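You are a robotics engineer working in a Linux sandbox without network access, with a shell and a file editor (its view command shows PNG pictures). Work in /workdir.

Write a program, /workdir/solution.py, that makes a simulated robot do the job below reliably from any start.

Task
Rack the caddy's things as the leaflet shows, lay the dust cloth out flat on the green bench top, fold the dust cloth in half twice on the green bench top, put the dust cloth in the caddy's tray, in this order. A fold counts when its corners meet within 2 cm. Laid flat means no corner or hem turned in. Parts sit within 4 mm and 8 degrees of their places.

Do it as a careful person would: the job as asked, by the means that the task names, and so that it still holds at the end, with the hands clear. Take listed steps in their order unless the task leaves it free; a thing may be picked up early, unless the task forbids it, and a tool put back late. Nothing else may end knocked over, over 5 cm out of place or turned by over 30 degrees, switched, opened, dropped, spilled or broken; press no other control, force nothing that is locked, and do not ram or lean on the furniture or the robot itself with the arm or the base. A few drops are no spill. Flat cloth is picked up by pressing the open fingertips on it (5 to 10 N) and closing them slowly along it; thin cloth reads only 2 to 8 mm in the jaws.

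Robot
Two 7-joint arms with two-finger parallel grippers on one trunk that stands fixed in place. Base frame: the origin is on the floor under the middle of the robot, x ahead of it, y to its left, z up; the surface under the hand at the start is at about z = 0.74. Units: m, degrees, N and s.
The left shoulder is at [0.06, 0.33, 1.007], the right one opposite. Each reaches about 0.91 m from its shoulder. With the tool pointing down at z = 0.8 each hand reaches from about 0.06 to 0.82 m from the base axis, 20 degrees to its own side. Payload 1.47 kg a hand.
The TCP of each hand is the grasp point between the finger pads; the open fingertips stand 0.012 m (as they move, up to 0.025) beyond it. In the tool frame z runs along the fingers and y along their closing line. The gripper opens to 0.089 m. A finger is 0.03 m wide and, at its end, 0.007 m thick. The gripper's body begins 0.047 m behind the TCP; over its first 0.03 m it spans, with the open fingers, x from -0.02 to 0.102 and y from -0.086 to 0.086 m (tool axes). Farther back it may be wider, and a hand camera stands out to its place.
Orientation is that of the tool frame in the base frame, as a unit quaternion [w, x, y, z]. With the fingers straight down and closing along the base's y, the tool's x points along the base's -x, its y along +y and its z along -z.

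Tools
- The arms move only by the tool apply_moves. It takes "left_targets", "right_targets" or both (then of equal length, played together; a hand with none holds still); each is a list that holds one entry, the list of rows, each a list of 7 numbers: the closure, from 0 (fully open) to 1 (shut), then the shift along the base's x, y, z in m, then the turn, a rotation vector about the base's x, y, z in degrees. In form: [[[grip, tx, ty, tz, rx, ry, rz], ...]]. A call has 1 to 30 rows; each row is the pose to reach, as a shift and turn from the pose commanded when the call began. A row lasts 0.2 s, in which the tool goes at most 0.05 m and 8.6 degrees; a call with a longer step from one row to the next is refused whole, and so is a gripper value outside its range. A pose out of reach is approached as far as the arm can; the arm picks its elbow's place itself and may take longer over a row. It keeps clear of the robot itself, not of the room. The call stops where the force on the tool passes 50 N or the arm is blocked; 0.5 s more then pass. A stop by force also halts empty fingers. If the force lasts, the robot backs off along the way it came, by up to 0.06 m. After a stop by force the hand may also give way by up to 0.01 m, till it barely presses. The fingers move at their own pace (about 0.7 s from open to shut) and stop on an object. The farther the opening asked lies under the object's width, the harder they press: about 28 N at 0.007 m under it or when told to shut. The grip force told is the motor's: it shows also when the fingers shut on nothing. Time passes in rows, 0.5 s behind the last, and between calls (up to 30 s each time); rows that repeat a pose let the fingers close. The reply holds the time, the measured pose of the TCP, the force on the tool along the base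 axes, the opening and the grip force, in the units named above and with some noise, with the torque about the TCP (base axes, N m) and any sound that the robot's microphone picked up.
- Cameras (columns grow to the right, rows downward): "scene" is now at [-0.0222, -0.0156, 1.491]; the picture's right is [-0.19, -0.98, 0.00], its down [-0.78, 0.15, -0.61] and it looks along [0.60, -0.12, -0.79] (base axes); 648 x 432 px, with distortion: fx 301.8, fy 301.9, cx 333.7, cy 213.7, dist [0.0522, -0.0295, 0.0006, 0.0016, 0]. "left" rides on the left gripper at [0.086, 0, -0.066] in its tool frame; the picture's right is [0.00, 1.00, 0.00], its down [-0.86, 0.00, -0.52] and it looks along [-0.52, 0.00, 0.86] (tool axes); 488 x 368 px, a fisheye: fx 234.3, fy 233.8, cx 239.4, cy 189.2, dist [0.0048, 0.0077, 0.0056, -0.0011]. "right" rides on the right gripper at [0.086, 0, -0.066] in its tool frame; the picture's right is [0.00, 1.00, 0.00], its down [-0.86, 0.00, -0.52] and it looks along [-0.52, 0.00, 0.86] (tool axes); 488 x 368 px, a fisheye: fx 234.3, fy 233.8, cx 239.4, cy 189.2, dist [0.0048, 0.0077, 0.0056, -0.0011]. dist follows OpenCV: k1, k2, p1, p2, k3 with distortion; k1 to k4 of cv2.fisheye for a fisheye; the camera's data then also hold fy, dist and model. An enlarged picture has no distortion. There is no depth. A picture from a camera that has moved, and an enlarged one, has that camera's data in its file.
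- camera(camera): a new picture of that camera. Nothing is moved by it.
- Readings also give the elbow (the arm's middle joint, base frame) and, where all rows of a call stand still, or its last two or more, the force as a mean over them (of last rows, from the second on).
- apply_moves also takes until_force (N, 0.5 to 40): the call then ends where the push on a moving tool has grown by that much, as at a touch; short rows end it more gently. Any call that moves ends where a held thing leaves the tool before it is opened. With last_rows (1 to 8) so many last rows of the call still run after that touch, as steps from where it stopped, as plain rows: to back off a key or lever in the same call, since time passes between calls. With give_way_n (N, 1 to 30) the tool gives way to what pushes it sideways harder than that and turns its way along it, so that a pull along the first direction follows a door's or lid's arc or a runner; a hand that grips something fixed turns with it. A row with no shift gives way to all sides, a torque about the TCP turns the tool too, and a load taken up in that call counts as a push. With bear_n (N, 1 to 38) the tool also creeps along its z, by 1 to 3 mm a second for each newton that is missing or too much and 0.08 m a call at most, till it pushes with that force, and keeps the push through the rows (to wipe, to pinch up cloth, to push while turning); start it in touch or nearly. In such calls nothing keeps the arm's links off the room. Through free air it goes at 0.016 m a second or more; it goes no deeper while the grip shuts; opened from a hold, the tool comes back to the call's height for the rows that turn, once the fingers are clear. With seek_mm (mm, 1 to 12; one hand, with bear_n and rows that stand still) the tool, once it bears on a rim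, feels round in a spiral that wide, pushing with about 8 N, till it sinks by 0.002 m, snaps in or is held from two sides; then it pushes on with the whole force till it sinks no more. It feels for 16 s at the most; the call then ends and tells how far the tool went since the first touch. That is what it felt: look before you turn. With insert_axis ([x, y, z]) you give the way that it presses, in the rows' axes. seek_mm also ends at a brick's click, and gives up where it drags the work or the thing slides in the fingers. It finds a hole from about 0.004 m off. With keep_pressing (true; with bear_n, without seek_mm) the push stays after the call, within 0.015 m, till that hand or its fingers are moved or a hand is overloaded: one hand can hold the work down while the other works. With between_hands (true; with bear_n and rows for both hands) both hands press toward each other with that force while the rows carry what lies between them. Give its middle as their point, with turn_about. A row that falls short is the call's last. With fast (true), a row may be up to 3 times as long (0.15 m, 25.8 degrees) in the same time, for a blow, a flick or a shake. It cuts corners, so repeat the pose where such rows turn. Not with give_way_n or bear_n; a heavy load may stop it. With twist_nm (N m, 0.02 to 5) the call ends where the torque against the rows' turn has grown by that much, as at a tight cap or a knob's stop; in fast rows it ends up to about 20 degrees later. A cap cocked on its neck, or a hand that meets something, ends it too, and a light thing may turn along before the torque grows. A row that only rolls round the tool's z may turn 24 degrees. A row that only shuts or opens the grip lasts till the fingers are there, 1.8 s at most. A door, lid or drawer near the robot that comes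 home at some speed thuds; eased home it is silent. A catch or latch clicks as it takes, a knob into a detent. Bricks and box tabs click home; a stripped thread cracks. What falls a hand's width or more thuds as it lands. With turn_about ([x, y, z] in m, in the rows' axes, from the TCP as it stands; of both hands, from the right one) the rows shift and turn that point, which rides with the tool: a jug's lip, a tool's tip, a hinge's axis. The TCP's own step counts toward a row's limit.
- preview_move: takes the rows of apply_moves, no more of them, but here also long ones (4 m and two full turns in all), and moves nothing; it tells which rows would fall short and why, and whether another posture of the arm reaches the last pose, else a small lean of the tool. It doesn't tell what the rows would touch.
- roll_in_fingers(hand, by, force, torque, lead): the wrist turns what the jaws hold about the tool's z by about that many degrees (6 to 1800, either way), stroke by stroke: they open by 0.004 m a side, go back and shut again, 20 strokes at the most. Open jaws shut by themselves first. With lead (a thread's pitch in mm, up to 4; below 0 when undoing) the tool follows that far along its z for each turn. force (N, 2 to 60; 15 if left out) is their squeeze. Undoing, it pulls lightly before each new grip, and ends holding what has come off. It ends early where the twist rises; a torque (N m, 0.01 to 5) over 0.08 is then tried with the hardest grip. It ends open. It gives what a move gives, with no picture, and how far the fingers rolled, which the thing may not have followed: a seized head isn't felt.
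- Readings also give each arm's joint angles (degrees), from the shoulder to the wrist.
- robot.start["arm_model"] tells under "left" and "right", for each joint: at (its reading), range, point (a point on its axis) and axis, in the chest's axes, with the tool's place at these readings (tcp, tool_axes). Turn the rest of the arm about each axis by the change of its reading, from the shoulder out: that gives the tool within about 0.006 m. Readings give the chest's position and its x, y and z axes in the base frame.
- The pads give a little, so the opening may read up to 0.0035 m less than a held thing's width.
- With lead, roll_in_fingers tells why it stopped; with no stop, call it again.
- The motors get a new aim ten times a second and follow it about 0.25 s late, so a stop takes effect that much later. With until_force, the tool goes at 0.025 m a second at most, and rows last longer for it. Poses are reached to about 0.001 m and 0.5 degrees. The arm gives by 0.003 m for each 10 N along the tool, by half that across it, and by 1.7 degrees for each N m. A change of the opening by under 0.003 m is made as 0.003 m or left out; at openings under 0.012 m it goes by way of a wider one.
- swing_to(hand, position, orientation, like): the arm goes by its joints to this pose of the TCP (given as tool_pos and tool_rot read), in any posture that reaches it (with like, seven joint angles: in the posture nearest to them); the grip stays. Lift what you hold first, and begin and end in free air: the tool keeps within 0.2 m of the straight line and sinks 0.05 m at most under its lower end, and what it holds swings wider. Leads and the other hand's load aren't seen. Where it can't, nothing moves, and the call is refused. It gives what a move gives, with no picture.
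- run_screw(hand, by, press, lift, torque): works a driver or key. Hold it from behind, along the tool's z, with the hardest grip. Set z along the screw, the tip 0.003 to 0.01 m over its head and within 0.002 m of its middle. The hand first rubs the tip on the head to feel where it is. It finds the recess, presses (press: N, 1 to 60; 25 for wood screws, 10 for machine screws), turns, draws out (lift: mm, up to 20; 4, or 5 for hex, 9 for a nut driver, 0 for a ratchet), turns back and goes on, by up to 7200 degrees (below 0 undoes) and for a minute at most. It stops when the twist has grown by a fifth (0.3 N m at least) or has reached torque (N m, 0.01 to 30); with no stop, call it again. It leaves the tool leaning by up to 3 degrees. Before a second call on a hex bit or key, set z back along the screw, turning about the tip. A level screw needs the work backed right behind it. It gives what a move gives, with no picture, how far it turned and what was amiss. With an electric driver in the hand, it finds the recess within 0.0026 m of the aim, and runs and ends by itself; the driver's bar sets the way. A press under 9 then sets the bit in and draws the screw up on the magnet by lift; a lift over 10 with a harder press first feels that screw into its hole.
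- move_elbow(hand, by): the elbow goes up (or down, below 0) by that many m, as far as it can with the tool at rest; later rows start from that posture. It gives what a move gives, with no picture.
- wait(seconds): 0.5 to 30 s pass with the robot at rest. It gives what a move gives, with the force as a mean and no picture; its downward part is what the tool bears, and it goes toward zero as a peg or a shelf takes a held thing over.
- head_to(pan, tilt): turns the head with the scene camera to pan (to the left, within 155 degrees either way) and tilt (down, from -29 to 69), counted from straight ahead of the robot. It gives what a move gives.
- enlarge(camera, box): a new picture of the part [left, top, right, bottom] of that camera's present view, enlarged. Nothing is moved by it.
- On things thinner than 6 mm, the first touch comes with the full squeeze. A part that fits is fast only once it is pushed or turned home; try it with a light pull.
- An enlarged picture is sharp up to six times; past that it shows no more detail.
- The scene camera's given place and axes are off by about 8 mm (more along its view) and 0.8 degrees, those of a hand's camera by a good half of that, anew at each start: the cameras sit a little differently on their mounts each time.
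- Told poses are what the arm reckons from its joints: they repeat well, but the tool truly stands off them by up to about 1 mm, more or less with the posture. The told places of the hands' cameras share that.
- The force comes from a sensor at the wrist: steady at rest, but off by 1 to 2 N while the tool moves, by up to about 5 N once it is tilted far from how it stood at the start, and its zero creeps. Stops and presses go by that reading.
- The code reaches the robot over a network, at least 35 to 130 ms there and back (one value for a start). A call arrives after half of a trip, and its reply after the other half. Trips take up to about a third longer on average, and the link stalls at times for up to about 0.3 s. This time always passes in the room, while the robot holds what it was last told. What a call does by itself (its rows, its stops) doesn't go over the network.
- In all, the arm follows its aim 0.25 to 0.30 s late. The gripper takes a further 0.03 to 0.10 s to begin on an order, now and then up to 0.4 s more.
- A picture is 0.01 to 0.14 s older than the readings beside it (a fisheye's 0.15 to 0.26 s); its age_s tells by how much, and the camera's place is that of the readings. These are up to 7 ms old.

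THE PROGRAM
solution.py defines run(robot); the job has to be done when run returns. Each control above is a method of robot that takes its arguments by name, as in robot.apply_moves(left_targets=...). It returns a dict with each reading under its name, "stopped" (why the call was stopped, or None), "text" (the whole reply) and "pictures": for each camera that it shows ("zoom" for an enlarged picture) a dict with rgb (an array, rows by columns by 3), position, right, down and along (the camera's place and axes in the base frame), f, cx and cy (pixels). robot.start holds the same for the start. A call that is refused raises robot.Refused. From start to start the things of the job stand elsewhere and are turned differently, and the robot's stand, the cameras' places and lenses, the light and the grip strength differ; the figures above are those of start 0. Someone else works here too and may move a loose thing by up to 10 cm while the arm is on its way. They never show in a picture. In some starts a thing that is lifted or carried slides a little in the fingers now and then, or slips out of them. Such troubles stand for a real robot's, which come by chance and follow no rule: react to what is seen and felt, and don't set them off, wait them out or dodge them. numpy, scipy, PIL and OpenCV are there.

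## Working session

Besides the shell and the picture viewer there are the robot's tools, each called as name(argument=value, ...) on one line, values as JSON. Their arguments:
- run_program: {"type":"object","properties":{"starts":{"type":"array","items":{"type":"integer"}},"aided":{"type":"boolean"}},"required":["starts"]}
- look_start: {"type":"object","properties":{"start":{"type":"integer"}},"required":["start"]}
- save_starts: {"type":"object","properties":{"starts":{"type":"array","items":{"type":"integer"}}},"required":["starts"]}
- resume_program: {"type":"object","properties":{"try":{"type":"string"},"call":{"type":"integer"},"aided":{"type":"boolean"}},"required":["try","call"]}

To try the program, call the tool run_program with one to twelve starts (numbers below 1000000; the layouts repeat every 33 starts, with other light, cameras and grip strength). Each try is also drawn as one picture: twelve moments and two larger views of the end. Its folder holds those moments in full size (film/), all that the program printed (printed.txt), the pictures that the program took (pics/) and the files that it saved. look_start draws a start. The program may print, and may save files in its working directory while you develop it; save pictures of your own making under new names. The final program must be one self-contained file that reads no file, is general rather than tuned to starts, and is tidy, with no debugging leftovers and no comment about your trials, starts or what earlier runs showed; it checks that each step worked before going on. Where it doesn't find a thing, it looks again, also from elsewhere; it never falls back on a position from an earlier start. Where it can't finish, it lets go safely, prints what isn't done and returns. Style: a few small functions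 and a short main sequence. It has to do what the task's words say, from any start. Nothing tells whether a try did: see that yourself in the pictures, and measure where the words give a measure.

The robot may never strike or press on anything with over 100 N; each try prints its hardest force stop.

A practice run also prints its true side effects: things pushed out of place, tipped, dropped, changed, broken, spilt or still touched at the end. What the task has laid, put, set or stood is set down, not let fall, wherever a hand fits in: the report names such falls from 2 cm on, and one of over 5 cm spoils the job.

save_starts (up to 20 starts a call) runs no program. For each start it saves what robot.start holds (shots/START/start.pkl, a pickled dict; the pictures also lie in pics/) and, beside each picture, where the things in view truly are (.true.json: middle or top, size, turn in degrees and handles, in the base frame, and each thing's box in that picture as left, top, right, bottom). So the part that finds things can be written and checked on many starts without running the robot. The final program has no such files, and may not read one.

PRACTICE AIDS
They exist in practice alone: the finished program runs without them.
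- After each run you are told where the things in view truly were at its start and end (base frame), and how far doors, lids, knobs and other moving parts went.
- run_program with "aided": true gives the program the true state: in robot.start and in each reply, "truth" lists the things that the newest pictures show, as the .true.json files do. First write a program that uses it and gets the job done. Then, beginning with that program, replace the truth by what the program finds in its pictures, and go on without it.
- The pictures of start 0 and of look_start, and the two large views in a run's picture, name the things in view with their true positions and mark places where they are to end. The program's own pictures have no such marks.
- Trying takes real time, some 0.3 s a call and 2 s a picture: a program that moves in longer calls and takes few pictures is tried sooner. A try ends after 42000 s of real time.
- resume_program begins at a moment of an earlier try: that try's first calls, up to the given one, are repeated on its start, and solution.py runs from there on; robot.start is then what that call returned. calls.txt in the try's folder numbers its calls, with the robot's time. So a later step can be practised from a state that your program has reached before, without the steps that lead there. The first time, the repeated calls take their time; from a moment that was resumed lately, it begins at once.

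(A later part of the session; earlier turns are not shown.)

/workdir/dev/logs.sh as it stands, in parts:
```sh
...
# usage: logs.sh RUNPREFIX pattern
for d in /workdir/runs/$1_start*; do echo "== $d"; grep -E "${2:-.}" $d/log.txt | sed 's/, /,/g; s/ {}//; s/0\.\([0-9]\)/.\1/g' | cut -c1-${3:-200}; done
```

run_program(starts=[0,51,59,47,63,45,62,56,64,50,68,53], aided=true)

```text
start 0: the program ran to its end; ended at 183 s after 124 calls; force stops 0; side effects: none; picture: runs/016_start0/film.png
truly, at the start (base frame, m): blue tester pot middle [0.452, -0.427, 0.774], turned -7.0 degrees; green tester pot middle [0.47, -0.282, 0.774], turned -7.0 degrees; red tester pot middle [0.615, -0.3, 0.774], turned -7.0 degrees; roller sleeve middle [0.606, -0.373, 0.796], turned -97.0 degrees; roller sleeve middle [0.597, -0.445, 0.796], turned -97.0 degrees; yellow edging tape middle [0.539, -0.324, 0.758], turned -97.0 degrees; purple edging tape middle [0.529, -0.403, 0.758], turned -97.0 degrees; sanding sponge middle [0.461, -0.355, 0.783], turned 173.0 degrees; dust cloth middle [0.606, 0.198, 0.757], its own corners [[0.7, 0.323, 0.745], [0.493, 0.284, 0.745], [0.498, 0.08, 0.755], [0.723, 0.114, 0.745]], 43% lying open; green bench top top [0.721, -0.12, 0.74], turned -90.0 degrees; caddy's tray top [0.534, -0.364, 0.746], turned -97.0 degrees; cloth tray middle [0.606, 0.196, 0.748], turned -81.0 degrees; paint caddy middle [0.59, -0.371, 0.775], turned -97.0 degrees; leaflet middle [0.898, -0.043, 0.873], turned -92.0 degrees
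truly, at the end (base frame, m): blue tester pot middle [0.405, -0.412, 0.774], turned -83.0 degrees; green tester pot middle [0.577, -0.386, 0.774], turned -100.0 degrees; red tester pot middle [0.579, -0.531, 0.774], turned -77.0 degrees; roller sleeve middle [0.504, -0.549, 0.796], turned -168.0 degrees; roller sleeve middle [0.43, -0.564, 0.796], turned -165.0 degrees; yellow edging tape middle [0.539, -0.671, 0.778], turned -155.0 degrees; purple edging tape middle [0.538, -0.671, 0.802], turned 167.0 degrees; sanding sponge middle [0.474, -0.674, 0.783], turned 2.0 degrees; dust cloth middle [0.606, 0.198, 0.757], its own corners [[0.7, 0.323, 0.745], [0.493, 0.284, 0.745], [0.498, 0.08, 0.755], [0.723, 0.114, 0.745]], 43% lying open; green bench top top [0.721, -0.12, 0.74], turned -90.0 degrees; caddy's tray top [0.496, -0.47, 0.746], turned -178.0 degrees; paint caddy middle [0.498, -0.527, 0.775], turned -178.0 degrees

start 51: the program ran to its end; ended at 14 s after 9 calls; force stops 0; side effects: none; picture: runs/016_start51/film.png
truly, at the start (base frame, m): blue tester pot middle [0.545, -0.002, 0.774], turned -88.0 degrees; green tester pot middle [0.69, 0.004, 0.774], turned -88.0 degrees; red tester pot middle [0.697, -0.142, 0.774], turned -88.0 degrees; roller sleeve middle [0.624, -0.145, 0.796], turned -178.0 degrees; roller sleeve middle [0.551, -0.148, 0.796], turned -178.0 degrees; yellow edging tape middle [0.661, -0.07, 0.758], turned -178.0 degrees; purple edging tape middle [0.581, -0.074, 0.758], turned -178.0 degrees; sanding sponge middle [0.618, 0.001, 0.783], turned 92.0 degrees; dust cloth middle [0.691, 0.281, 0.757], its own corners [[0.827, 0.359, 0.745], [0.621, 0.404, 0.745], [0.546, 0.215, 0.755], [0.766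, 0.158, 0.745]], 42% lying open; green bench top top [0.821, 0.03, 0.74], turned -90.0 degrees; caddy's tray top [0.621, -0.072, 0.746], turned -178.0 degrees; paint caddy middle [0.623, -0.129, 0.775], turned -178.0 degrees; cloth tray middle [0.691, 0.279, 0.748], turned -104.0 degrees
truly, at the end (base frame, m): blue tester pot middle [0.545, -0.002, 0.774], turned -88.0 degrees; green tester pot middle [0.69, 0.004, 0.774], turned -88.0 degrees; red tester pot middle [0.697, -0.142, 0.774], turned -88.0 degrees; roller sleeve middle [0.624, -0.145, 0.796], turned -178.0 degrees; roller sleeve middle [0.551, -0.148, 0.796], turned -178.0 degrees; yellow edging tape middle [0.661, -0.07, 0.758], turned -178.0 degrees; purple edging tape middle [0.581, -0.074, 0.758], turned -178.0 degrees; sanding sponge middle [0.618, 0.001, 0.783], turned 92.0 degrees; dust cloth middle [0.691, 0.281, 0.757], its own corners [[0.827, 0.359, 0.745], [0.621, 0.404, 0.745], [0.546, 0.215, 0.755], [0.766, 0.158, 0.745]], 42% lying open; green bench top top [0.821, 0.03, 0.74], turned -90.0 degrees; caddy's tray top [0.621, -0.072, 0.746], turned -178.0 degrees; paint caddy middle [0.623, -0.129, 0.775], turned -178.0 degrees

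start 59: the program ran to its end; ended at 161 s after 109 calls; force stops 0; side effects: none; picture: runs/016_start59/film.png
truly, at the start (base frame, m): blue tester pot middle [0.507, -0.251, 0.774], turned 4.0 degrees; green tester pot middle [0.496, -0.105, 0.774], turned 4.0 degrees; red tester pot middle [0.642, -0.095, 0.774], turned 4.0 degrees; roller sleeve middle [0.647, -0.168, 0.796], turned -86.0 degrees; roller sleeve middle [0.652, -0.24, 0.796], turned -86.0 degrees; yellow edging tape middle [0.571, -0.133, 0.758], turned -86.0 degrees; purple edging tape middle [0.577, -0.213, 0.758], turned -86.0 degrees; sanding sponge middle [0.501, -0.178, 0.783], turned -176.0 degrees; dust cloth middle [0.643, 0.312, 0.757], its own corners [[0.699, 0.457, 0.745], [0.51, 0.363, 0.745], [0.571, 0.168, 0.755], [0.778, 0.263, 0.745]], 43% lying open; green bench top top [0.721, 0.03, 0.74], turned -90.0 degrees; caddy's tray top [0.574, -0.173, 0.746], turned -86.0 degrees; paint caddy middle [0.631, -0.169, 0.775], turned -86.0 degrees; cloth tray middle [0.644, 0.31, 0.748], turned -65.0 degrees
truly, at the end (base frame, m): blue tester pot middle [0.405, -0.307, 0.774], turned -80.0 degrees; green tester pot middle [0.579, -0.278, 0.774], turned -102.0 degrees; red tester pot middle [0.584, -0.418, 0.774], turned -72.0 degrees; roller sleeve middle [0.507, -0.442, 0.796], turned -161.0 degrees; roller sleeve middle [0.433, -0.458, 0.796], turned -162.0 degrees; yellow edging tape middle [0.542, -0.562, 0.778], turned -148.0 degrees; purple edging tape middle [0.542, -0.562, 0.802], turned 167.0 degrees; sanding sponge middle [0.477, -0.566, 0.783], turned 2.0 degrees; dust cloth middle [0.643, 0.312, 0.757], its own corners [[0.699, 0.457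, 0.745], [0.51, 0.363, 0.745], [0.571, 0.168, 0.755], [0.778, 0.263, 0.745]], 43% lying open; green bench top top [0.721, 0.03, 0.74], turned -90.0 degrees; caddy's tray top [0.498, -0.361, 0.746], turned -178.0 degrees; paint caddy middle [0.5, -0.418, 0.775], turned -178.0 degrees

start 47: the program ran to its end; ended at 168 s after 118 calls; force stops 0; side effects: none; picture: runs/016_start47/film.png
truly, at the start (base frame, m): blue tester pot middle [0.634, -0.597, 0.774], turned 94.0 degrees; green tester pot middle [0.488, -0.607, 0.774], turned 94.0 degrees; red tester pot middle [0.478, -0.462, 0.774], turned 94.0 degrees; roller sleeve middle [0.551, -0.457, 0.796], turned 4.0 degrees; roller sleeve middle [0.624, -0.452, 0.796], turned 4.0 degrees; yellow edging tape middle [0.516, -0.532, 0.758], turned 4.0 degrees; purple edging tape middle [0.596, -0.527, 0.758], turned 4.0 degrees; sanding sponge middle [0.561, -0.602, 0.783], turned -86.0 degrees; dust cloth middle [0.44, 0.289, 0.757], its own corners [[0.544, 0.405, 0.745], [0.335, 0.383, 0.745], [0.323, 0.18, 0.755], [0.55, 0.196, 0.745]], 43% lying open; green bench top top [0.571, 0.03, 0.74], turned -90.0 degrees; caddy's tray top [0.556, -0.53, 0.746], turned 4.0 degrees; paint caddy middle [0.552, -0.473, 0.775], turned 4.0 degrees; leaflet middle [0.72, 0.08, 0.873], turned -94.0 degrees; cloth tray middle [0.441, 0.286, 0.748], turned -85.0 degrees
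truly, at the end (base frame, m): blue tester pot middle [0.411, -0.31, 0.774], turned -72.0 degrees; green tester pot middle [0.588, -0.384, 0.774], turned -111.0 degrees; red tester pot middle [0.534, -0.485, 0.774], turned -121.0 degrees; roller sleeve middle [0.483, -0.484, 0.796], turned 153.0 degrees; roller sleeve middle [0.409, -0.465, 0.796], turned -178.0 degrees; yellow edging tape middle [0.519, -0.596, 0.778], turned 176.0 degrees; purple edging tape middle [0.519, -0.596, 0.802], turned 148.0 degrees; sanding sponge middle [0.454, -0.593, 0.783], turned -3.0 degrees; dust cloth middle [0.44, 0.289, 0.757], its own corners [[0.544, 0.405, 0.745], [0.335, 0.383, 0.745], [0.323, 0.18, 0.755], [0.55, 0.196, 0.745]], 43% lying open; green bench top top [0.571, 0.03, 0.74], turned -90.0 degrees; caddy's tray top [0.496, -0.392, 0.746], turned 176.0 degrees; paint caddy middle [0.493, -0.448, 0.775], turned 176.0 degrees

start 63: the program ran to its end; ended at 36 s after 21 calls; force stops 0; side effects: cd caddy is still touched; picture: runs/016_start63/film.png
truly, at the start (base frame, m): blue tester pot middle [0.819, -0.493, 0.774], turned 131.0 degrees; green tester pot middle [0.709, -0.59, 0.774], turned 131.0 degrees; red tester pot middle [0.613, -0.48, 0.774], turned 131.0 degrees; roller sleeve middle [0.668, -0.432, 0.796], turned 41.0 degrees; roller sleeve middle [0.723, -0.384, 0.796], turned 41.0 degrees; yellow edging tape middle [0.686, -0.513, 0.758], turned 41.0 degrees; purple edging tape middle [0.746, -0.46, 0.758], turned 41.0 degrees; sanding sponge middle [0.764, -0.542, 0.783], turned -49.0 degrees; dust cloth middle [0.573, 0.283, 0.757], its own corners [[0.652, 0.418, 0.745], [0.451, 0.356, 0.745], [0.479, 0.154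, 0.755], [0.698, 0.213, 0.745]], 43% lying open; green bench top top [0.671, 0.03, 0.74], turned -90.0 degrees; caddy's tray top [0.716, -0.487, 0.746], turned 41.0 degrees; cloth tray middle [0.573, 0.281, 0.748], turned -74.0 degrees
truly, at the end (base frame, m): blue tester pot middle [0.529, -0.209, 0.774], turned -132.0 degrees; green tester pot middle [0.637, -0.3, 0.774], turned -124.0 degrees; red tester pot middle [0.526, -0.407, 0.774], turned -138.0 degrees; roller sleeve middle [0.484, -0.349, 0.796], turned 119.0 degrees; roller sleeve middle [0.437, -0.285, 0.796], turned 120.0 degrees; yellow edging tape middle [0.571, -0.346, 0.758], turned 131.0 degrees; purple edging tape middle [0.522, -0.267, 0.758], turned 130.0 degrees; sanding sponge middle [0.576, -0.253, 0.783], turned 51.0 degrees; dust cloth middle [0.573, 0.283, 0.757], its own corners [[0.652, 0.418, 0.745], [0.451, 0.356, 0.745], [0.479, 0.154, 0.755], [0.698, 0.213, 0.745]], 43% lying open; green bench top top [0.671, 0.03, 0.74], turned -90.0 degrees; caddy's tray top [0.52, -0.316, 0.746], turned 142.0 degrees; paint caddy middle [0.485, -0.361, 0.775], turned 142.0 degrees

start 45: the program ran to its end; ended at 74 s after 44 calls; force stops 0; side effects: none; picture: runs/016_start45/film.png
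truly, at the start (base frame, m): blue tester pot middle [0.621, -0.763, 0.774], turned 63.0 degrees; green tester pot middle [0.49, -0.697, 0.774], turned 63.0 degrees; red tester pot middle [0.556, -0.567, 0.774], turned 63.0 degrees; roller sleeve middle [0.621, -0.6, 0.796], turned -27.0 degrees; roller sleeve middle [0.686, -0.633, 0.796], turned -27.0 degrees; yellow edging tape middle [0.553, -0.647, 0.758], turned -27.0 degrees; purple edging tape middle [0.624, -0.683, 0.758], turned -27.0 degrees; sanding sponge middle [0.556, -0.73, 0.783], turned -117.0 degrees; dust cloth middle [0.605, 0.165, 0.757], its own corners [[0.709, 0.282, 0.745], [0.5, 0.261, 0.745], [0.487, 0.057, 0.755], [0.714, 0.072, 0.745]], 42% lying open; green bench top top [0.721, -0.12, 0.74], turned -90.0 degrees; caddy's tray top [0.588, -0.665, 0.746], turned -27.0 degrees
truly, at the end (base frame, m): blue tester pot middle [0.424, -0.442, 0.774], turned -81.0 degrees; green tester pot middle [0.572, -0.417, 0.774], turned -94.0 degrees; red tester pot middle [0.588, -0.553, 0.774], turned -68.0 degrees; roller sleeve middle [0.511, -0.589, 0.796], turned -151.0 degrees; roller sleeve middle [0.436, -0.606, 0.796], turned -151.0 degrees; yellow edging tape middle [0.538, -0.499, 0.758], turned -169.0 degrees; purple edging tape middle [0.446, -0.547, 0.758], turned -157.0 degrees; sanding sponge middle [0.48, -0.436, 0.783], turned 99.0 degrees; dust cloth middle [0.605, 0.165, 0.757], its own corners [[0.709, 0.282, 0.745], [0.5, 0.261, 0.745], [0.487, 0.057, 0.755], [0.714, 0.072, 0.745]], 42% lying open; green bench top top [0.721, -0.12, 0.74], turned -90.0 degrees; caddy's tray top [0.498, -0.502, 0.746], turned -173.0 degrees; paint caddy middle [0.505, -0.559, 0.775],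 turned -173.0 degrees

start 62: the program ran to its end; ended at 48 s after 25 calls; force stops 0; side effects: none; picture: runs/016_start62/film.png
truly, at the start (base frame, m): blue tester pot middle [0.651, -0.517, 0.774], turned 36.0 degrees; green tester pot middle [0.566, -0.398, 0.774], turned 36.0 degrees; red tester pot middle [0.685, -0.313, 0.774], turned 36.0 degrees; roller sleeve middle [0.727, -0.372, 0.796], turned -54.0 degrees; roller sleeve middle [0.77, -0.432, 0.796], turned -54.0 degrees; yellow edging tape middle [0.644, -0.382, 0.758], turned -54.0 degrees; purple edging tape middle [0.691, -0.448, 0.758], turned -54.0 degrees; sanding sponge middle [0.609, -0.458, 0.783], turned -144.0 degrees; dust cloth middle [0.658, 0.351, 0.757], its own corners [[0.757, 0.471, 0.745], [0.549, 0.441, 0.745], [0.545, 0.237, 0.755], [0.772, 0.262, 0.745]], 43% lying open; green bench top top [0.821, 0.03, 0.74], turned -90.0 degrees; caddy's tray top [0.668, -0.415, 0.746], turned -54.0 degrees; cloth tray middle [0.659, 0.349, 0.748], turned -83.0 degrees
truly, at the end (base frame, m): blue tester pot middle [0.51, -0.383, 0.774], turned -62.0 degrees; green tester pot middle [0.651, -0.277, 0.774], turned -72.0 degrees; red tester pot middle [0.709, -0.407, 0.774], turned -56.0 degrees; roller sleeve middle [0.648, -0.459, 0.796], turned -136.0 degrees; roller sleeve middle [0.586, -0.499, 0.796], turned -134.0 degrees; yellow edging tape middle [0.644, -0.37, 0.758], turned -150.0 degrees; purple edging tape middle [0.576, -0.436, 0.758], turned -140.0 degrees; sanding sponge middle [0.573, -0.325, 0.783], turned 121.0 degrees; dust cloth middle [0.658, 0.351, 0.757], its own corners [[0.757, 0.471, 0.745], [0.549, 0.441, 0.745], [0.545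, 0.237, 0.755], [0.772, 0.262, 0.745]], 43% lying open; green bench top top [0.821, 0.03, 0.74], turned -90.0 degrees; caddy's tray top [0.609, -0.381, 0.746], turned -153.0 degrees; paint caddy middle [0.634, -0.432, 0.775], turned -153.0 degrees

start 56: the program ran to its end; ended at 83 s after 50 calls; force stops 0; side effects: none; picture: runs/016_start56/film.png
truly, at the start (base frame, m): blue tester pot middle [0.722, -0.531, 0.774], turned 70.0 degrees; green tester pot middle [0.584, -0.481, 0.774], turned 70.0 degrees; red tester pot middle [0.634, -0.344, 0.774], turned 70.0 degrees; roller sleeve middle [0.703, -0.369, 0.796], turned -20.0 degrees; roller sleeve middle [0.771, -0.394, 0.796], turned -20.0 degrees; yellow edging tape middle [0.64, -0.424, 0.758], turned -20.0 degrees; purple edging tape middle [0.716, -0.451, 0.758], turned -20.0 degrees; sanding sponge middle [0.653, -0.506, 0.783], turned -110.0 degrees; dust cloth middle [0.64, 0.154, 0.757], its own corners [[0.772, 0.238, 0.745], [0.564, 0.274, 0.745], [0.498, 0.081, 0.755], [0.721, 0.035, 0.745]], 43% lying open; green bench top top [0.771, -0.12, 0.74], turned -90.0 degrees; caddy's tray top [0.678, -0.437, 0.746], turned -20.0 degrees; paint caddy middle [0.697, -0.384, 0.775], turned -20.0 degrees; cloth tray middle [0.64, 0.152, 0.748], turned -101.0 degrees
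truly, at the end (base frame, m): blue tester pot middle [0.47, -0.475, 0.767], turned -40.0 degrees; green tester pot middle [0.624, -0.42, 0.774], turned -99.0 degrees; red tester pot middle [0.635, -0.56, 0.774], turned -66.0 degrees; roller sleeve middle [0.564, -0.603, 0.796], turned -149.0 degrees; roller sleeve middle [0.486, -0.612, 0.796], turned -152.0 degrees; yellow edging tape middle [0.585, -0.516, 0.758], turned -164.0 degrees; purple edging tape middle [0.508, -0.574, 0.758], turned -156.0 degrees; sanding sponge middle [0.53, -0.45, 0.783], turned 104.0 degrees; dust cloth middle [0.64, 0.154, 0.757], its own corners [[0.772, 0.238, 0.745], [0.564, 0.274, 0.745], [0.498, 0.081, 0.755], [0.721, 0.035, 0.745]], 43% lying open; green bench top top [0.771, -0.12, 0.74], turned -90.0 degrees; caddy's tray top [0.546, -0.51, 0.746], turned -174.0 degrees; paint caddy middle [0.551, -0.567, 0.775], turned -174.0 degrees

start 64: the program ran to its end; ended at 74 s after 49 calls; force stops 0; side effects: none; picture: runs/016_start64/film.png
truly, at the start (base frame, m): blue tester pot middle [0.532, -0.045, 0.774], turned -59.0 degrees; green tester pot middle [0.657, 0.03, 0.774], turned -59.0 degrees; red tester pot middle [0.733, -0.095, 0.774], turned -59.0 degrees; roller sleeve middle [0.67, -0.132, 0.796], turned -149.0 degrees; roller sleeve middle [0.608, -0.17, 0.796], turned -149.0 degrees; yellow edging tape middle [0.667, -0.049, 0.758], turned -149.0 degrees; purple edging tape middle [0.598, -0.091, 0.758], turned -149.0 degrees; sanding sponge middle [0.595, -0.008, 0.783], turned 121.0 degrees; dust cloth middle [0.641, 0.324, 0.757], its own corners [[0.728, 0.454, 0.745], [0.523, 0.403, 0.745], [0.54, 0.2, 0.755], [0.763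, 0.247, 0.745]], 43% lying open; green bench top top [0.771, 0.03, 0.74], turned -90.0 degrees; caddy's tray top [0.632, -0.07, 0.746], turned -149.0 degrees; paint caddy middle [0.662, -0.119, 0.775], turned -149.0 degrees; cloth tray middle [0.642, 0.322, 0.748], turned -77.0 degrees
truly, at the end (base frame, m): blue tester pot middle [0.461, -0.268, 0.774], turned -92.0 degrees; green tester pot middle [0.605, -0.241, 0.774], turned -82.0 degrees; red tester pot middle [0.629, -0.371, 0.774], turned -69.0 degrees; roller sleeve middle [0.564, -0.393, 0.796], turned -162.0 degrees; roller sleeve middle [0.477, -0.426, 0.796], turned -169.0 degrees; yellow edging tape middle [0.585, -0.312, 0.758], turned -168.0 degrees; purple edging tape middle [0.499, -0.337, 0.758], turned -169.0 degrees; sanding sponge middle [0.538, -0.266, 0.783], turned 98.0 degrees; dust cloth middle [0.641, 0.324, 0.757], its own corners [[0.728, 0.454, 0.745], [0.523, 0.403, 0.745], [0.54, 0.2, 0.755], [0.763, 0.247, 0.745]], 43% lying open; green bench top top [0.771, 0.03, 0.74], turned -90.0 degrees; caddy's tray top [0.545, -0.339, 0.746], turned -174.0 degrees; paint caddy middle [0.551, -0.396, 0.775], turned -174.0 degrees

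start 50: the program ran to its end; ended at 82 s after 52 calls; force stops 0; side effects: none; picture: runs/016_start50/film.png
truly, at the start (base frame, m): blue tester pot middle [0.702, -0.507, 0.774], turned 85.0 degrees; green tester pot middle [0.557, -0.494, 0.774], turned 85.0 degrees; red tester pot middle [0.57, -0.348, 0.774], turned 85.0 degrees; roller sleeve middle [0.643, -0.355, 0.796], turned -5.0 degrees; roller sleeve middle [0.715, -0.361, 0.796], turned -5.0 degrees; yellow edging tape middle [0.596, -0.424, 0.758], turned -5.0 degrees; purple edging tape middle [0.676, -0.431, 0.758], turned -5.0 degrees; sanding sponge middle [0.63, -0.5, 0.783], turned -95.0 degrees; dust cloth middle [0.727, 0.344, 0.757], its own corners [[0.842, 0.449, 0.745], [0.631, 0.448, 0.745], [0.6, 0.247, 0.755], [0.827, 0.24, 0.745]], 43% lying open; green bench top top [0.821, -0.02, 0.74], turned -90.0 degrees; caddy's tray top [0.636, -0.428, 0.746], turned -5.0 degrees
truly, at the end (base frame, m): blue tester pot middle [0.503, -0.285, 0.774], turned -79.0 degrees; green tester pot middle [0.677, -0.241, 0.774], turned -105.0 degrees; red tester pot middle [0.683, -0.376, 0.774], turned -70.0 degrees; roller sleeve middle [0.606, -0.41, 0.796], turned -157.0 degrees; roller sleeve middle [0.529, -0.422, 0.796], turned -155.0 degrees; yellow edging tape middle [0.634, -0.321, 0.758], turned -173.0 degrees; purple edging tape middle [0.543, -0.366, 0.758], turned -162.0 degrees; sanding sponge middle [0.589, -0.255, 0.783], turned 92.0 degrees; dust cloth middle [0.727, 0.344, 0.757], its own corners [[0.842, 0.449, 0.745], [0.631, 0.448, 0.745], [0.6, 0.247, 0.755], [0.827, 0.24, 0.745]], 43% lying open; green bench top top [0.821, -0.02, 0.74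], turned -90.0 degrees; caddy's tray top [0.596, -0.324, 0.746], turned -178.0 degrees; paint caddy middle [0.598, -0.38, 0.775], turned -178.0 degrees

start 68: the program ran to its end; ended at 89 s after 55 calls; force stops 0; side effects: none; picture: runs/016_start68/film.png
truly, at the start (base frame, m): blue tester pot middle [0.77, -0.357, 0.774], turned 174.0 degrees; green tester pot middle [0.755, -0.502, 0.774], turned 174.0 degrees; red tester pot middle [0.61, -0.487, 0.774], turned 174.0 degrees; roller sleeve middle [0.617, -0.414, 0.796], turned 84.0 degrees; roller sleeve middle [0.624, -0.342, 0.796], turned 84.0 degrees; yellow edging tape middle [0.686, -0.462, 0.758], turned 84.0 degrees; purple edging tape middle [0.694, -0.382, 0.758], turned 84.0 degrees; sanding sponge middle [0.762, -0.429, 0.783], turned -6.0 degrees; dust cloth middle [0.575, 0.127, 0.757], its own corners [[0.709, 0.207, 0.745], [0.502, 0.249, 0.745], [0.431, 0.058, 0.755], [0.652, 0.006, 0.745]], 43% lying open; green bench top top [0.721, -0.12, 0.74], turned -90.0 degrees; caddy's tray top [0.69, -0.422, 0.746], turned 84.0 degrees; cloth tray middle [0.575, 0.125, 0.748], turned -103.0 degrees; paint caddy middle [0.633, -0.416, 0.775], turned 84.0 degrees
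truly, at the end (base frame, m): blue tester pot middle [0.417, -0.485, 0.774], turned -85.0 degrees; green tester pot middle [0.59, -0.526, 0.774], turned -109.0 degrees; red tester pot middle [0.537, -0.658, 0.774], turned -117.0 degrees; roller sleeve middle [0.485, -0.634, 0.796], turned 166.0 degrees; roller sleeve middle [0.408, -0.628, 0.796], turned 176.0 degrees; yellow edging tape middle [0.539, -0.588, 0.758], turned 157.0 degrees; purple edging tape middle [0.449, -0.56, 0.758], turned 177.0 degrees; sanding sponge middle [0.502, -0.494, 0.783], turned 89.0 degrees; dust cloth middle [0.575, 0.127, 0.757], its own corners [[0.709, 0.207, 0.745], [0.502, 0.249, 0.745], [0.431, 0.058, 0.755], [0.652, 0.006, 0.745]], 43% lying open; green bench top top [0.721, -0.12, 0.74], turned -90.0 degrees; caddy's tray top [0.494, -0.562, 0.746], turned 173.0 degrees; paint caddy middle [0.487, -0.618, 0.775], turned 173.0 degrees

start 53: the program ran to its end; ended at 164 s after 122 calls; force stops 0; side effects: none; picture: runs/016_start53/film.png
truly, at the start (base frame, m): blue tester pot middle [0.787, -0.318, 0.774], turned 178.0 degrees; green tester pot middle [0.781, -0.463, 0.774], turned 178.0 degrees; red tester pot middle [0.636, -0.458, 0.774], turned 178.0 degrees; roller sleeve middle [0.638, -0.385, 0.796], turned 88.0 degrees; roller sleeve middle [0.641, -0.312, 0.796], turned 88.0 degrees; yellow edging tape middle [0.71, -0.428, 0.758], turned 88.0 degrees; purple edging tape middle [0.713, -0.348, 0.758], turned 88.0 degrees; sanding sponge middle [0.784, -0.39, 0.783], turned -2.0 degrees; dust cloth middle [0.533, 0.374, 0.757], its own corners [[0.66, 0.465, 0.745], [0.451, 0.49, 0.745], [0.394, 0.294, 0.755], [0.619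, 0.26, 0.745]], 43% lying open; green bench top top [0.671, 0.03, 0.74], turned -90.0 degrees; caddy's tray top [0.711, -0.388, 0.746], turned 88.0 degrees; cloth tray middle [0.533, 0.372, 0.748], turned -98.0 degrees; leaflet middle [0.797, 0.143, 0.873], turned -91.0 degrees
truly, at the end (base frame, m): blue tester pot middle [0.417, -0.266, 0.774], turned -82.0 degrees; green tester pot middle [0.586, -0.293, 0.774], turned -101.0 degrees; red tester pot middle [0.555, -0.431, 0.774], turned -102.0 degrees; roller sleeve middle [0.496, -0.413, 0.796], turned 168.0 degrees; roller sleeve middle [0.412, -0.416, 0.796], turned 179.0 degrees; yellow edging tape middle [0.525, -0.543, 0.778], turned -168.0 degrees; purple edging tape middle [0.524, -0.543, 0.802], turned 155.0 degrees; sanding sponge middle [0.457, -0.541, 0.783], turned -2.0 degrees; dust cloth middle [0.533, 0.374, 0.757], its own corners [[0.66, 0.465, 0.745], [0.451, 0.49, 0.745], [0.394, 0.294, 0.755], [0.619, 0.26, 0.745]], 43% lying open; green bench top top [0.671, 0.03, 0.74], turned -90.0 degrees; caddy's tray top [0.495, -0.339, 0.746], turned 178.0 degrees; paint caddy middle [0.493, -0.396, 0.775], turned 178.0 degrees
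```

```bash
cd /workdir; cut -c1-170 runs/016_start0/log.txt | sed 's/, /,/g' | head -75; for s in 51 63 62 45; do echo == $s; cut -c1-170 runs/016_start$s/log.txt | sed 's/, /,/g' | tail -14; done
```

```text
goal [  0.496   -0.4748 180.    ] from [  0.536  -0.37  -96.   ] 0.4682
caddy [  0.5391  -0.3634 -97.2769] 0.2113
wall 0.0059 25 25
slid t=31.4 r:[0.612,-0.4753,0.7558] [-89.0,-0.0,0.0] F[1.4,-0.8,-0.4] T[-0.01,-0.05,0.91] w0.0171 g27.9 
caddy [   0.5007   -0.5068 -159.1087] 0.1901
wall 0.0059 7 7
slid t=48.8 r:[0.3809,-0.4737,0.7564] [92.0,-0.0,-0.0] F[-0.2,1.2,-0.2] T[-0.22,-0.07,0.79] w0.0088 g27.6 
caddy [   0.4938   -0.46   -172.4531] 0.25
wall 0.0059 4 4
slid t=60.0 r:[0.3809,-0.4749,0.7566] [91.0,-0.0,0.0] F[0.3,0.4,-0.2] T[-0.09,-0.05,0.81] w0.008 g27.7 
caddy [   0.4939   -0.4639 -174.5105] 0.2535
wall 0.0059 3 3
slid t=70.9 r:[0.3808,-0.4741,0.7573] [91.0,-0.0,-0.0] F[-2.3,0.1,4.5] T[-0.03,-0.03,0.81] w0.0077 g27.8 
caddy [   0.4949   -0.4703 -175.7503] 0.2817
wall 0.0059 3 3
slid t=81.0 r:[0.3812,-0.4735,0.7569] [92.0,-0.0,0.0] F[-0.5,-0.1,1.9] T[0.14,-0.09,0.8] w0.0059 g27.5 
caddy [   0.4943   -0.4686 -177.7918] 0.2746
MOVED t=85.2 r:[0.3807,-0.4752,0.9301] [90.0,-0.0,0.0] F[0.1,0.1,-0.5] T[-0.02,0.0,0.01] w0.0889 g0.1 
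[{'name': "caddy's tray",'top': [0.496,-0.47,0.746],'size': [0.222,0.222],'yaw': -178.0}]
mount [-0.6253  1.6181  6.2747 -0.6927  4.899   2.8999] 0.4707
caddy [   0.495    -0.4695 -177.9103] 0.3732
top yellow tape [ 0.5364 -0.4634  0.0009] 0.814 0.5
top yellow tape [ 0.536  -0.4647 -0.0086] 0.8196 0.5
  truth yellow tape off [-1.  -0.7] top 0.77 tip 0.91 tilt 0 yaw -176.0
gripped t=106.1 r:[0.5359,-0.4655,0.7522] [67.0,0.0,0.0] F[0.0,0.2,-0.3] T[-0.01,-0.01,0.01] w0.0479 g16.9 
carried t=109.2 r:[0.5383,-0.6717,0.8699] [92.0,0.0,0.0] F[0.0,0.2,-0.4] T[-0.03,-0.01,-0.01] w0.0476 g15.9 
caddy [   0.495    -0.47   -177.9541] 0.3944
held None
  truth yellow tape off [ 0.3 -1.7] top 0.889 tip 0.8699 tilt 0 yaw -154.0
insert (0,0) -3.7 t=113.5 r:[0.5389,-0.672,0.7723] [92.0,0.0,0.0] F[-0.1,-0.2,-0.3] T[-0.03,-0.02,0.0] w0.0476 g15.7 
caddy [   0.4951   -0.4692 -177.9032] 0.3732
top purple tape [ 0.451  -0.4905 -0.0351] 0.8444 0.5926
top purple tape [ 0.452  -0.491  -0.0888] 0.8469 0.5741
  truth purple tape off [-0. -1.] top 0.77 tip 0.9103 tilt 0 yaw -169.0
gripped t=124.6 r:[0.4522,-0.4919,0.7527] [117.0,0.0,0.0] F[-0.2,0.7,2.2] T[0.0,0.06,-0.01] w0.0465 g16.4 
carried t=127.6 r:[0.5379,-0.6714,0.8701] [92.0,-0.0,-0.0] F[0.0,0.3,-0.6] T[-0.04,0.0,0.0] w0.0465 g16.9 
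caddy [   0.4947   -0.4699 -177.8911] 0.3873
top purple tape [ 0.5386 -0.6759  0.022 ] 0.5226 0.1852
held None
  truth purple tape off [-0.1 -0.4] top 0.888 tip 0.8701 tilt 1 yaw 167.0
insert (0,0) -3.7 t=131.0 r:[0.5385,-0.6717,0.7963] [92.0,-0.0,0.0] F[0.2,-0.1,0.4] T[0.03,-0.05,0.0] w0.0465 g16.5 
caddy [   0.4947   -0.4695 -177.9275] 0.3768
top sponge [ 0.4941 -0.392  92.7514] 0.6698 0.4792
top sponge [ 0.4919 -0.3962 85.6061] 0.695 0.3333
  truth sponge off [-1.1 -1.2] top 0.821 tip 0.9097 tilt 0 yaw 93.0
gripped t=141.8 r:[0.4924,-0.3963,0.8041] [86.0,0.0,-0.0] F[0.4,-0.2,0.8] T[0.01,-0.02,0.0] w0.0206 g4.4 
carried t=145.8 r:[0.472,-0.675,0.9213] [2.0,0.0,0.0] F[0.0,0.0,-0.5] T[0.0,0.0,0.01] w0.0206 g4.8 
caddy [   0.4947   -0.4695 -177.7329] 0.4366
top sponge [ 0.4686 -0.6725  1.4824] 0.4151 0.375
held [-3.3952  2.6583]
  truth sponge off [-1.  0.] top 0.939 tip 0.9213 tilt 1 yaw 2.0
insert (0,0) 0.5 t=149.9 r:[0.4728,-0.6741,0.8035] [2.0,0.0,0.0] F[0.1,0.3,-0.2] T[-0.03,0.0,0.0] w0.0206 g4.7 
caddy [   0.4952   -0.4694 -177.9978] 0.3697
top sleeve [ 0.5024 -0.5519 -0.03  ] 0.8227 0.5
top sleeve [ 0.5023 -0.5518 -0.0441] 0.7948 0.4815
  truth sleeve off [-0.7 -2.8] top 0.846 tip 0.9091 tilt 0 yaw -168.0
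gripped t=161.2 r:[0.5027,-0.5518,0.8284] [92.0,0.0,0.0] F[0.1,0.2,0.5] T[-0.01,-0.01,0.0] w0.0304 g3.3 
caddy [   0.4942   -0.4695 -177.8943] 0.3732
top sleeve [ 0.5017 -0.5518 -0.0274] 0.8179 0.5185
top sleeve [ 0.5023 -0.5519 -0.0448] 0.7973 0.4815
  truth sleeve off [-0.7 -2.9] top 0.846 tip 0.9092 tilt 0 yaw -168.0
gripped t=170.7 r:[0.5024,-0.5523,0.8286] [92.0,0.0,-0.0] F[0.3,0.1,1.5] T[-0.02,-0.02,0.0] w0.0304 g1.6 
caddy [   0.4947   -0.4694 -177.8927] 0.3908
top sleeve [ 0.503  -0.5518 -0.0249] 0.8282 0.5185
top sleeve [ 0.503  -0.5516 -0.0433] 0.7926 0.5185
  truth sleeve off [-1.  -2.6] top 0.846 tip 0.9096 tilt 0 yaw -168.0
gripped t=180.1 r:[0.5029,-0.5517,0.8282] [92.0,0.0,-0.0] F[-0.1,0.0,0.2] T[-0.01,-0.01,0.0] w0.0308 g1.9 
FAILED the sleeve could not be picked up
fail t=182.4 r:[0.5035,-0.5521,0.9103] [92.0,0.0,-0.0] F[0.0,0.1,-0.2] T[0.0,0.01,0.0] w0.0483 g0.1 
== 51
goal [  0.596  -0.391 180.   ] from [   0.6     -0.058 -177.   ] 0.4294
caddy [   0.5986    0.0395 -174.5825] 0.081
FAILED the caddy is not to be seen
fail t=13.3 r:[0.4853,-0.0644,0.9295] [93.0,-0.0,0.0] F[-0.3,0.0,0.1] T[0.01,-0.03,0.01] w0.0888 g0.1 
== 63
goal [  0.495   -0.3897 180.    ] from [ 0.7   -0.474 42.   ] 0.4606
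caddy [ 0.7093 -0.499  41.2853] 0.1479
caddy [ 0.7142 -0.4882 41.1912] 0.2394
wall 0.0061 35 35
slid t=34.8 r:[0.6097,-0.3893,0.7565] [88.0,0.0,0.0] F[0.4,2.0,0.2] T[0.06,0.0,-1.11] w0.0319 g23.5 
STOPPED stopped in row 1 (right hand): the held thing left the tool; the commanded pose is now the measured one
FAILED stopped in row 1 (right hand): the held thing left the tool; the commanded pose is now the measured one
fail t=36.0 r:[0.6088,-0.3904,0.7568] [90.0,0.0,0.0] F[-1.0,0.5,0.6] T[0.03,0.11,-0.03] w0.0304 g1.1 
== 62
goal [  0.596  -0.33  180.   ] from [  0.664  -0.406 -54.   ] 0.4295
caddy [  0.6735  -0.4179 -54.3421] 0.1901
wall 0.0061 29 29
slid t=31.0 r:[0.7133,-0.3342,0.7569] [-89.0,-0.0,-0.0] F[2.5,-0.9,-0.3] T[-0.04,-0.1,1.02] w0.0216 g27.9 
caddy [   0.6115   -0.3662 -153.4431] 0.1303
caddy [  0.4643  -0.5483 -65.7058] 0.0669
FAILED the caddy is not to be seen
fail t=47.4 r:[0.5082,-0.4178,0.9297] [117.0,-0.0,-0.0] F[0.1,0.0,0.1] T[-0.01,0.0,-0.01] w0.0889 g0.0 
== 45
caddy [  0.5894  -0.664  -26.7803] 0.2887
wall 0.0061 34 34
slid t=31.4 r:[0.612,-0.5087,0.7562] [-88.0,-0.0,-0.0] F[1.8,-1.5,0.2] T[-0.01,-0.06,1.02] w0.022 g27.9 
caddy [   0.457    -0.4481 -153.7869] 0.1655
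caddy [   0.5059   -0.551  -153.0331] 0.2817
caddy [   0.5031   -0.5443 -152.9378] 0.243
caddy [   0.5028   -0.5444 -153.0127] 0.2535
wall 0.0061 9 9
slid t=59.8 r:[0.3816,-0.5055,0.7568] [92.0,-0.0,-0.0] F[0.8,1.3,0.4] T[0.07,-0.06,0.81] w0.0108 g26.9 
caddy [   0.4975   -0.4885 -170.1692] 0.25
wall 0.0061 5 5
slid t=71.3 r:[0.3824,-0.5059,0.7565] [91.0,0.0,0.0] F[0.8,1.1,0.2] T[-0.1,-0.06,0.8] w0.0086 g27.2 
FAILED the caddy could not be slid to its place
fail t=73.7 r:[0.3816,-0.5068,0.8995] [90.0,0.0,0.0] F[0.0,-0.1,-0.1] T[0.02,0.01,-0.01] w0.0302 g0.2 
```

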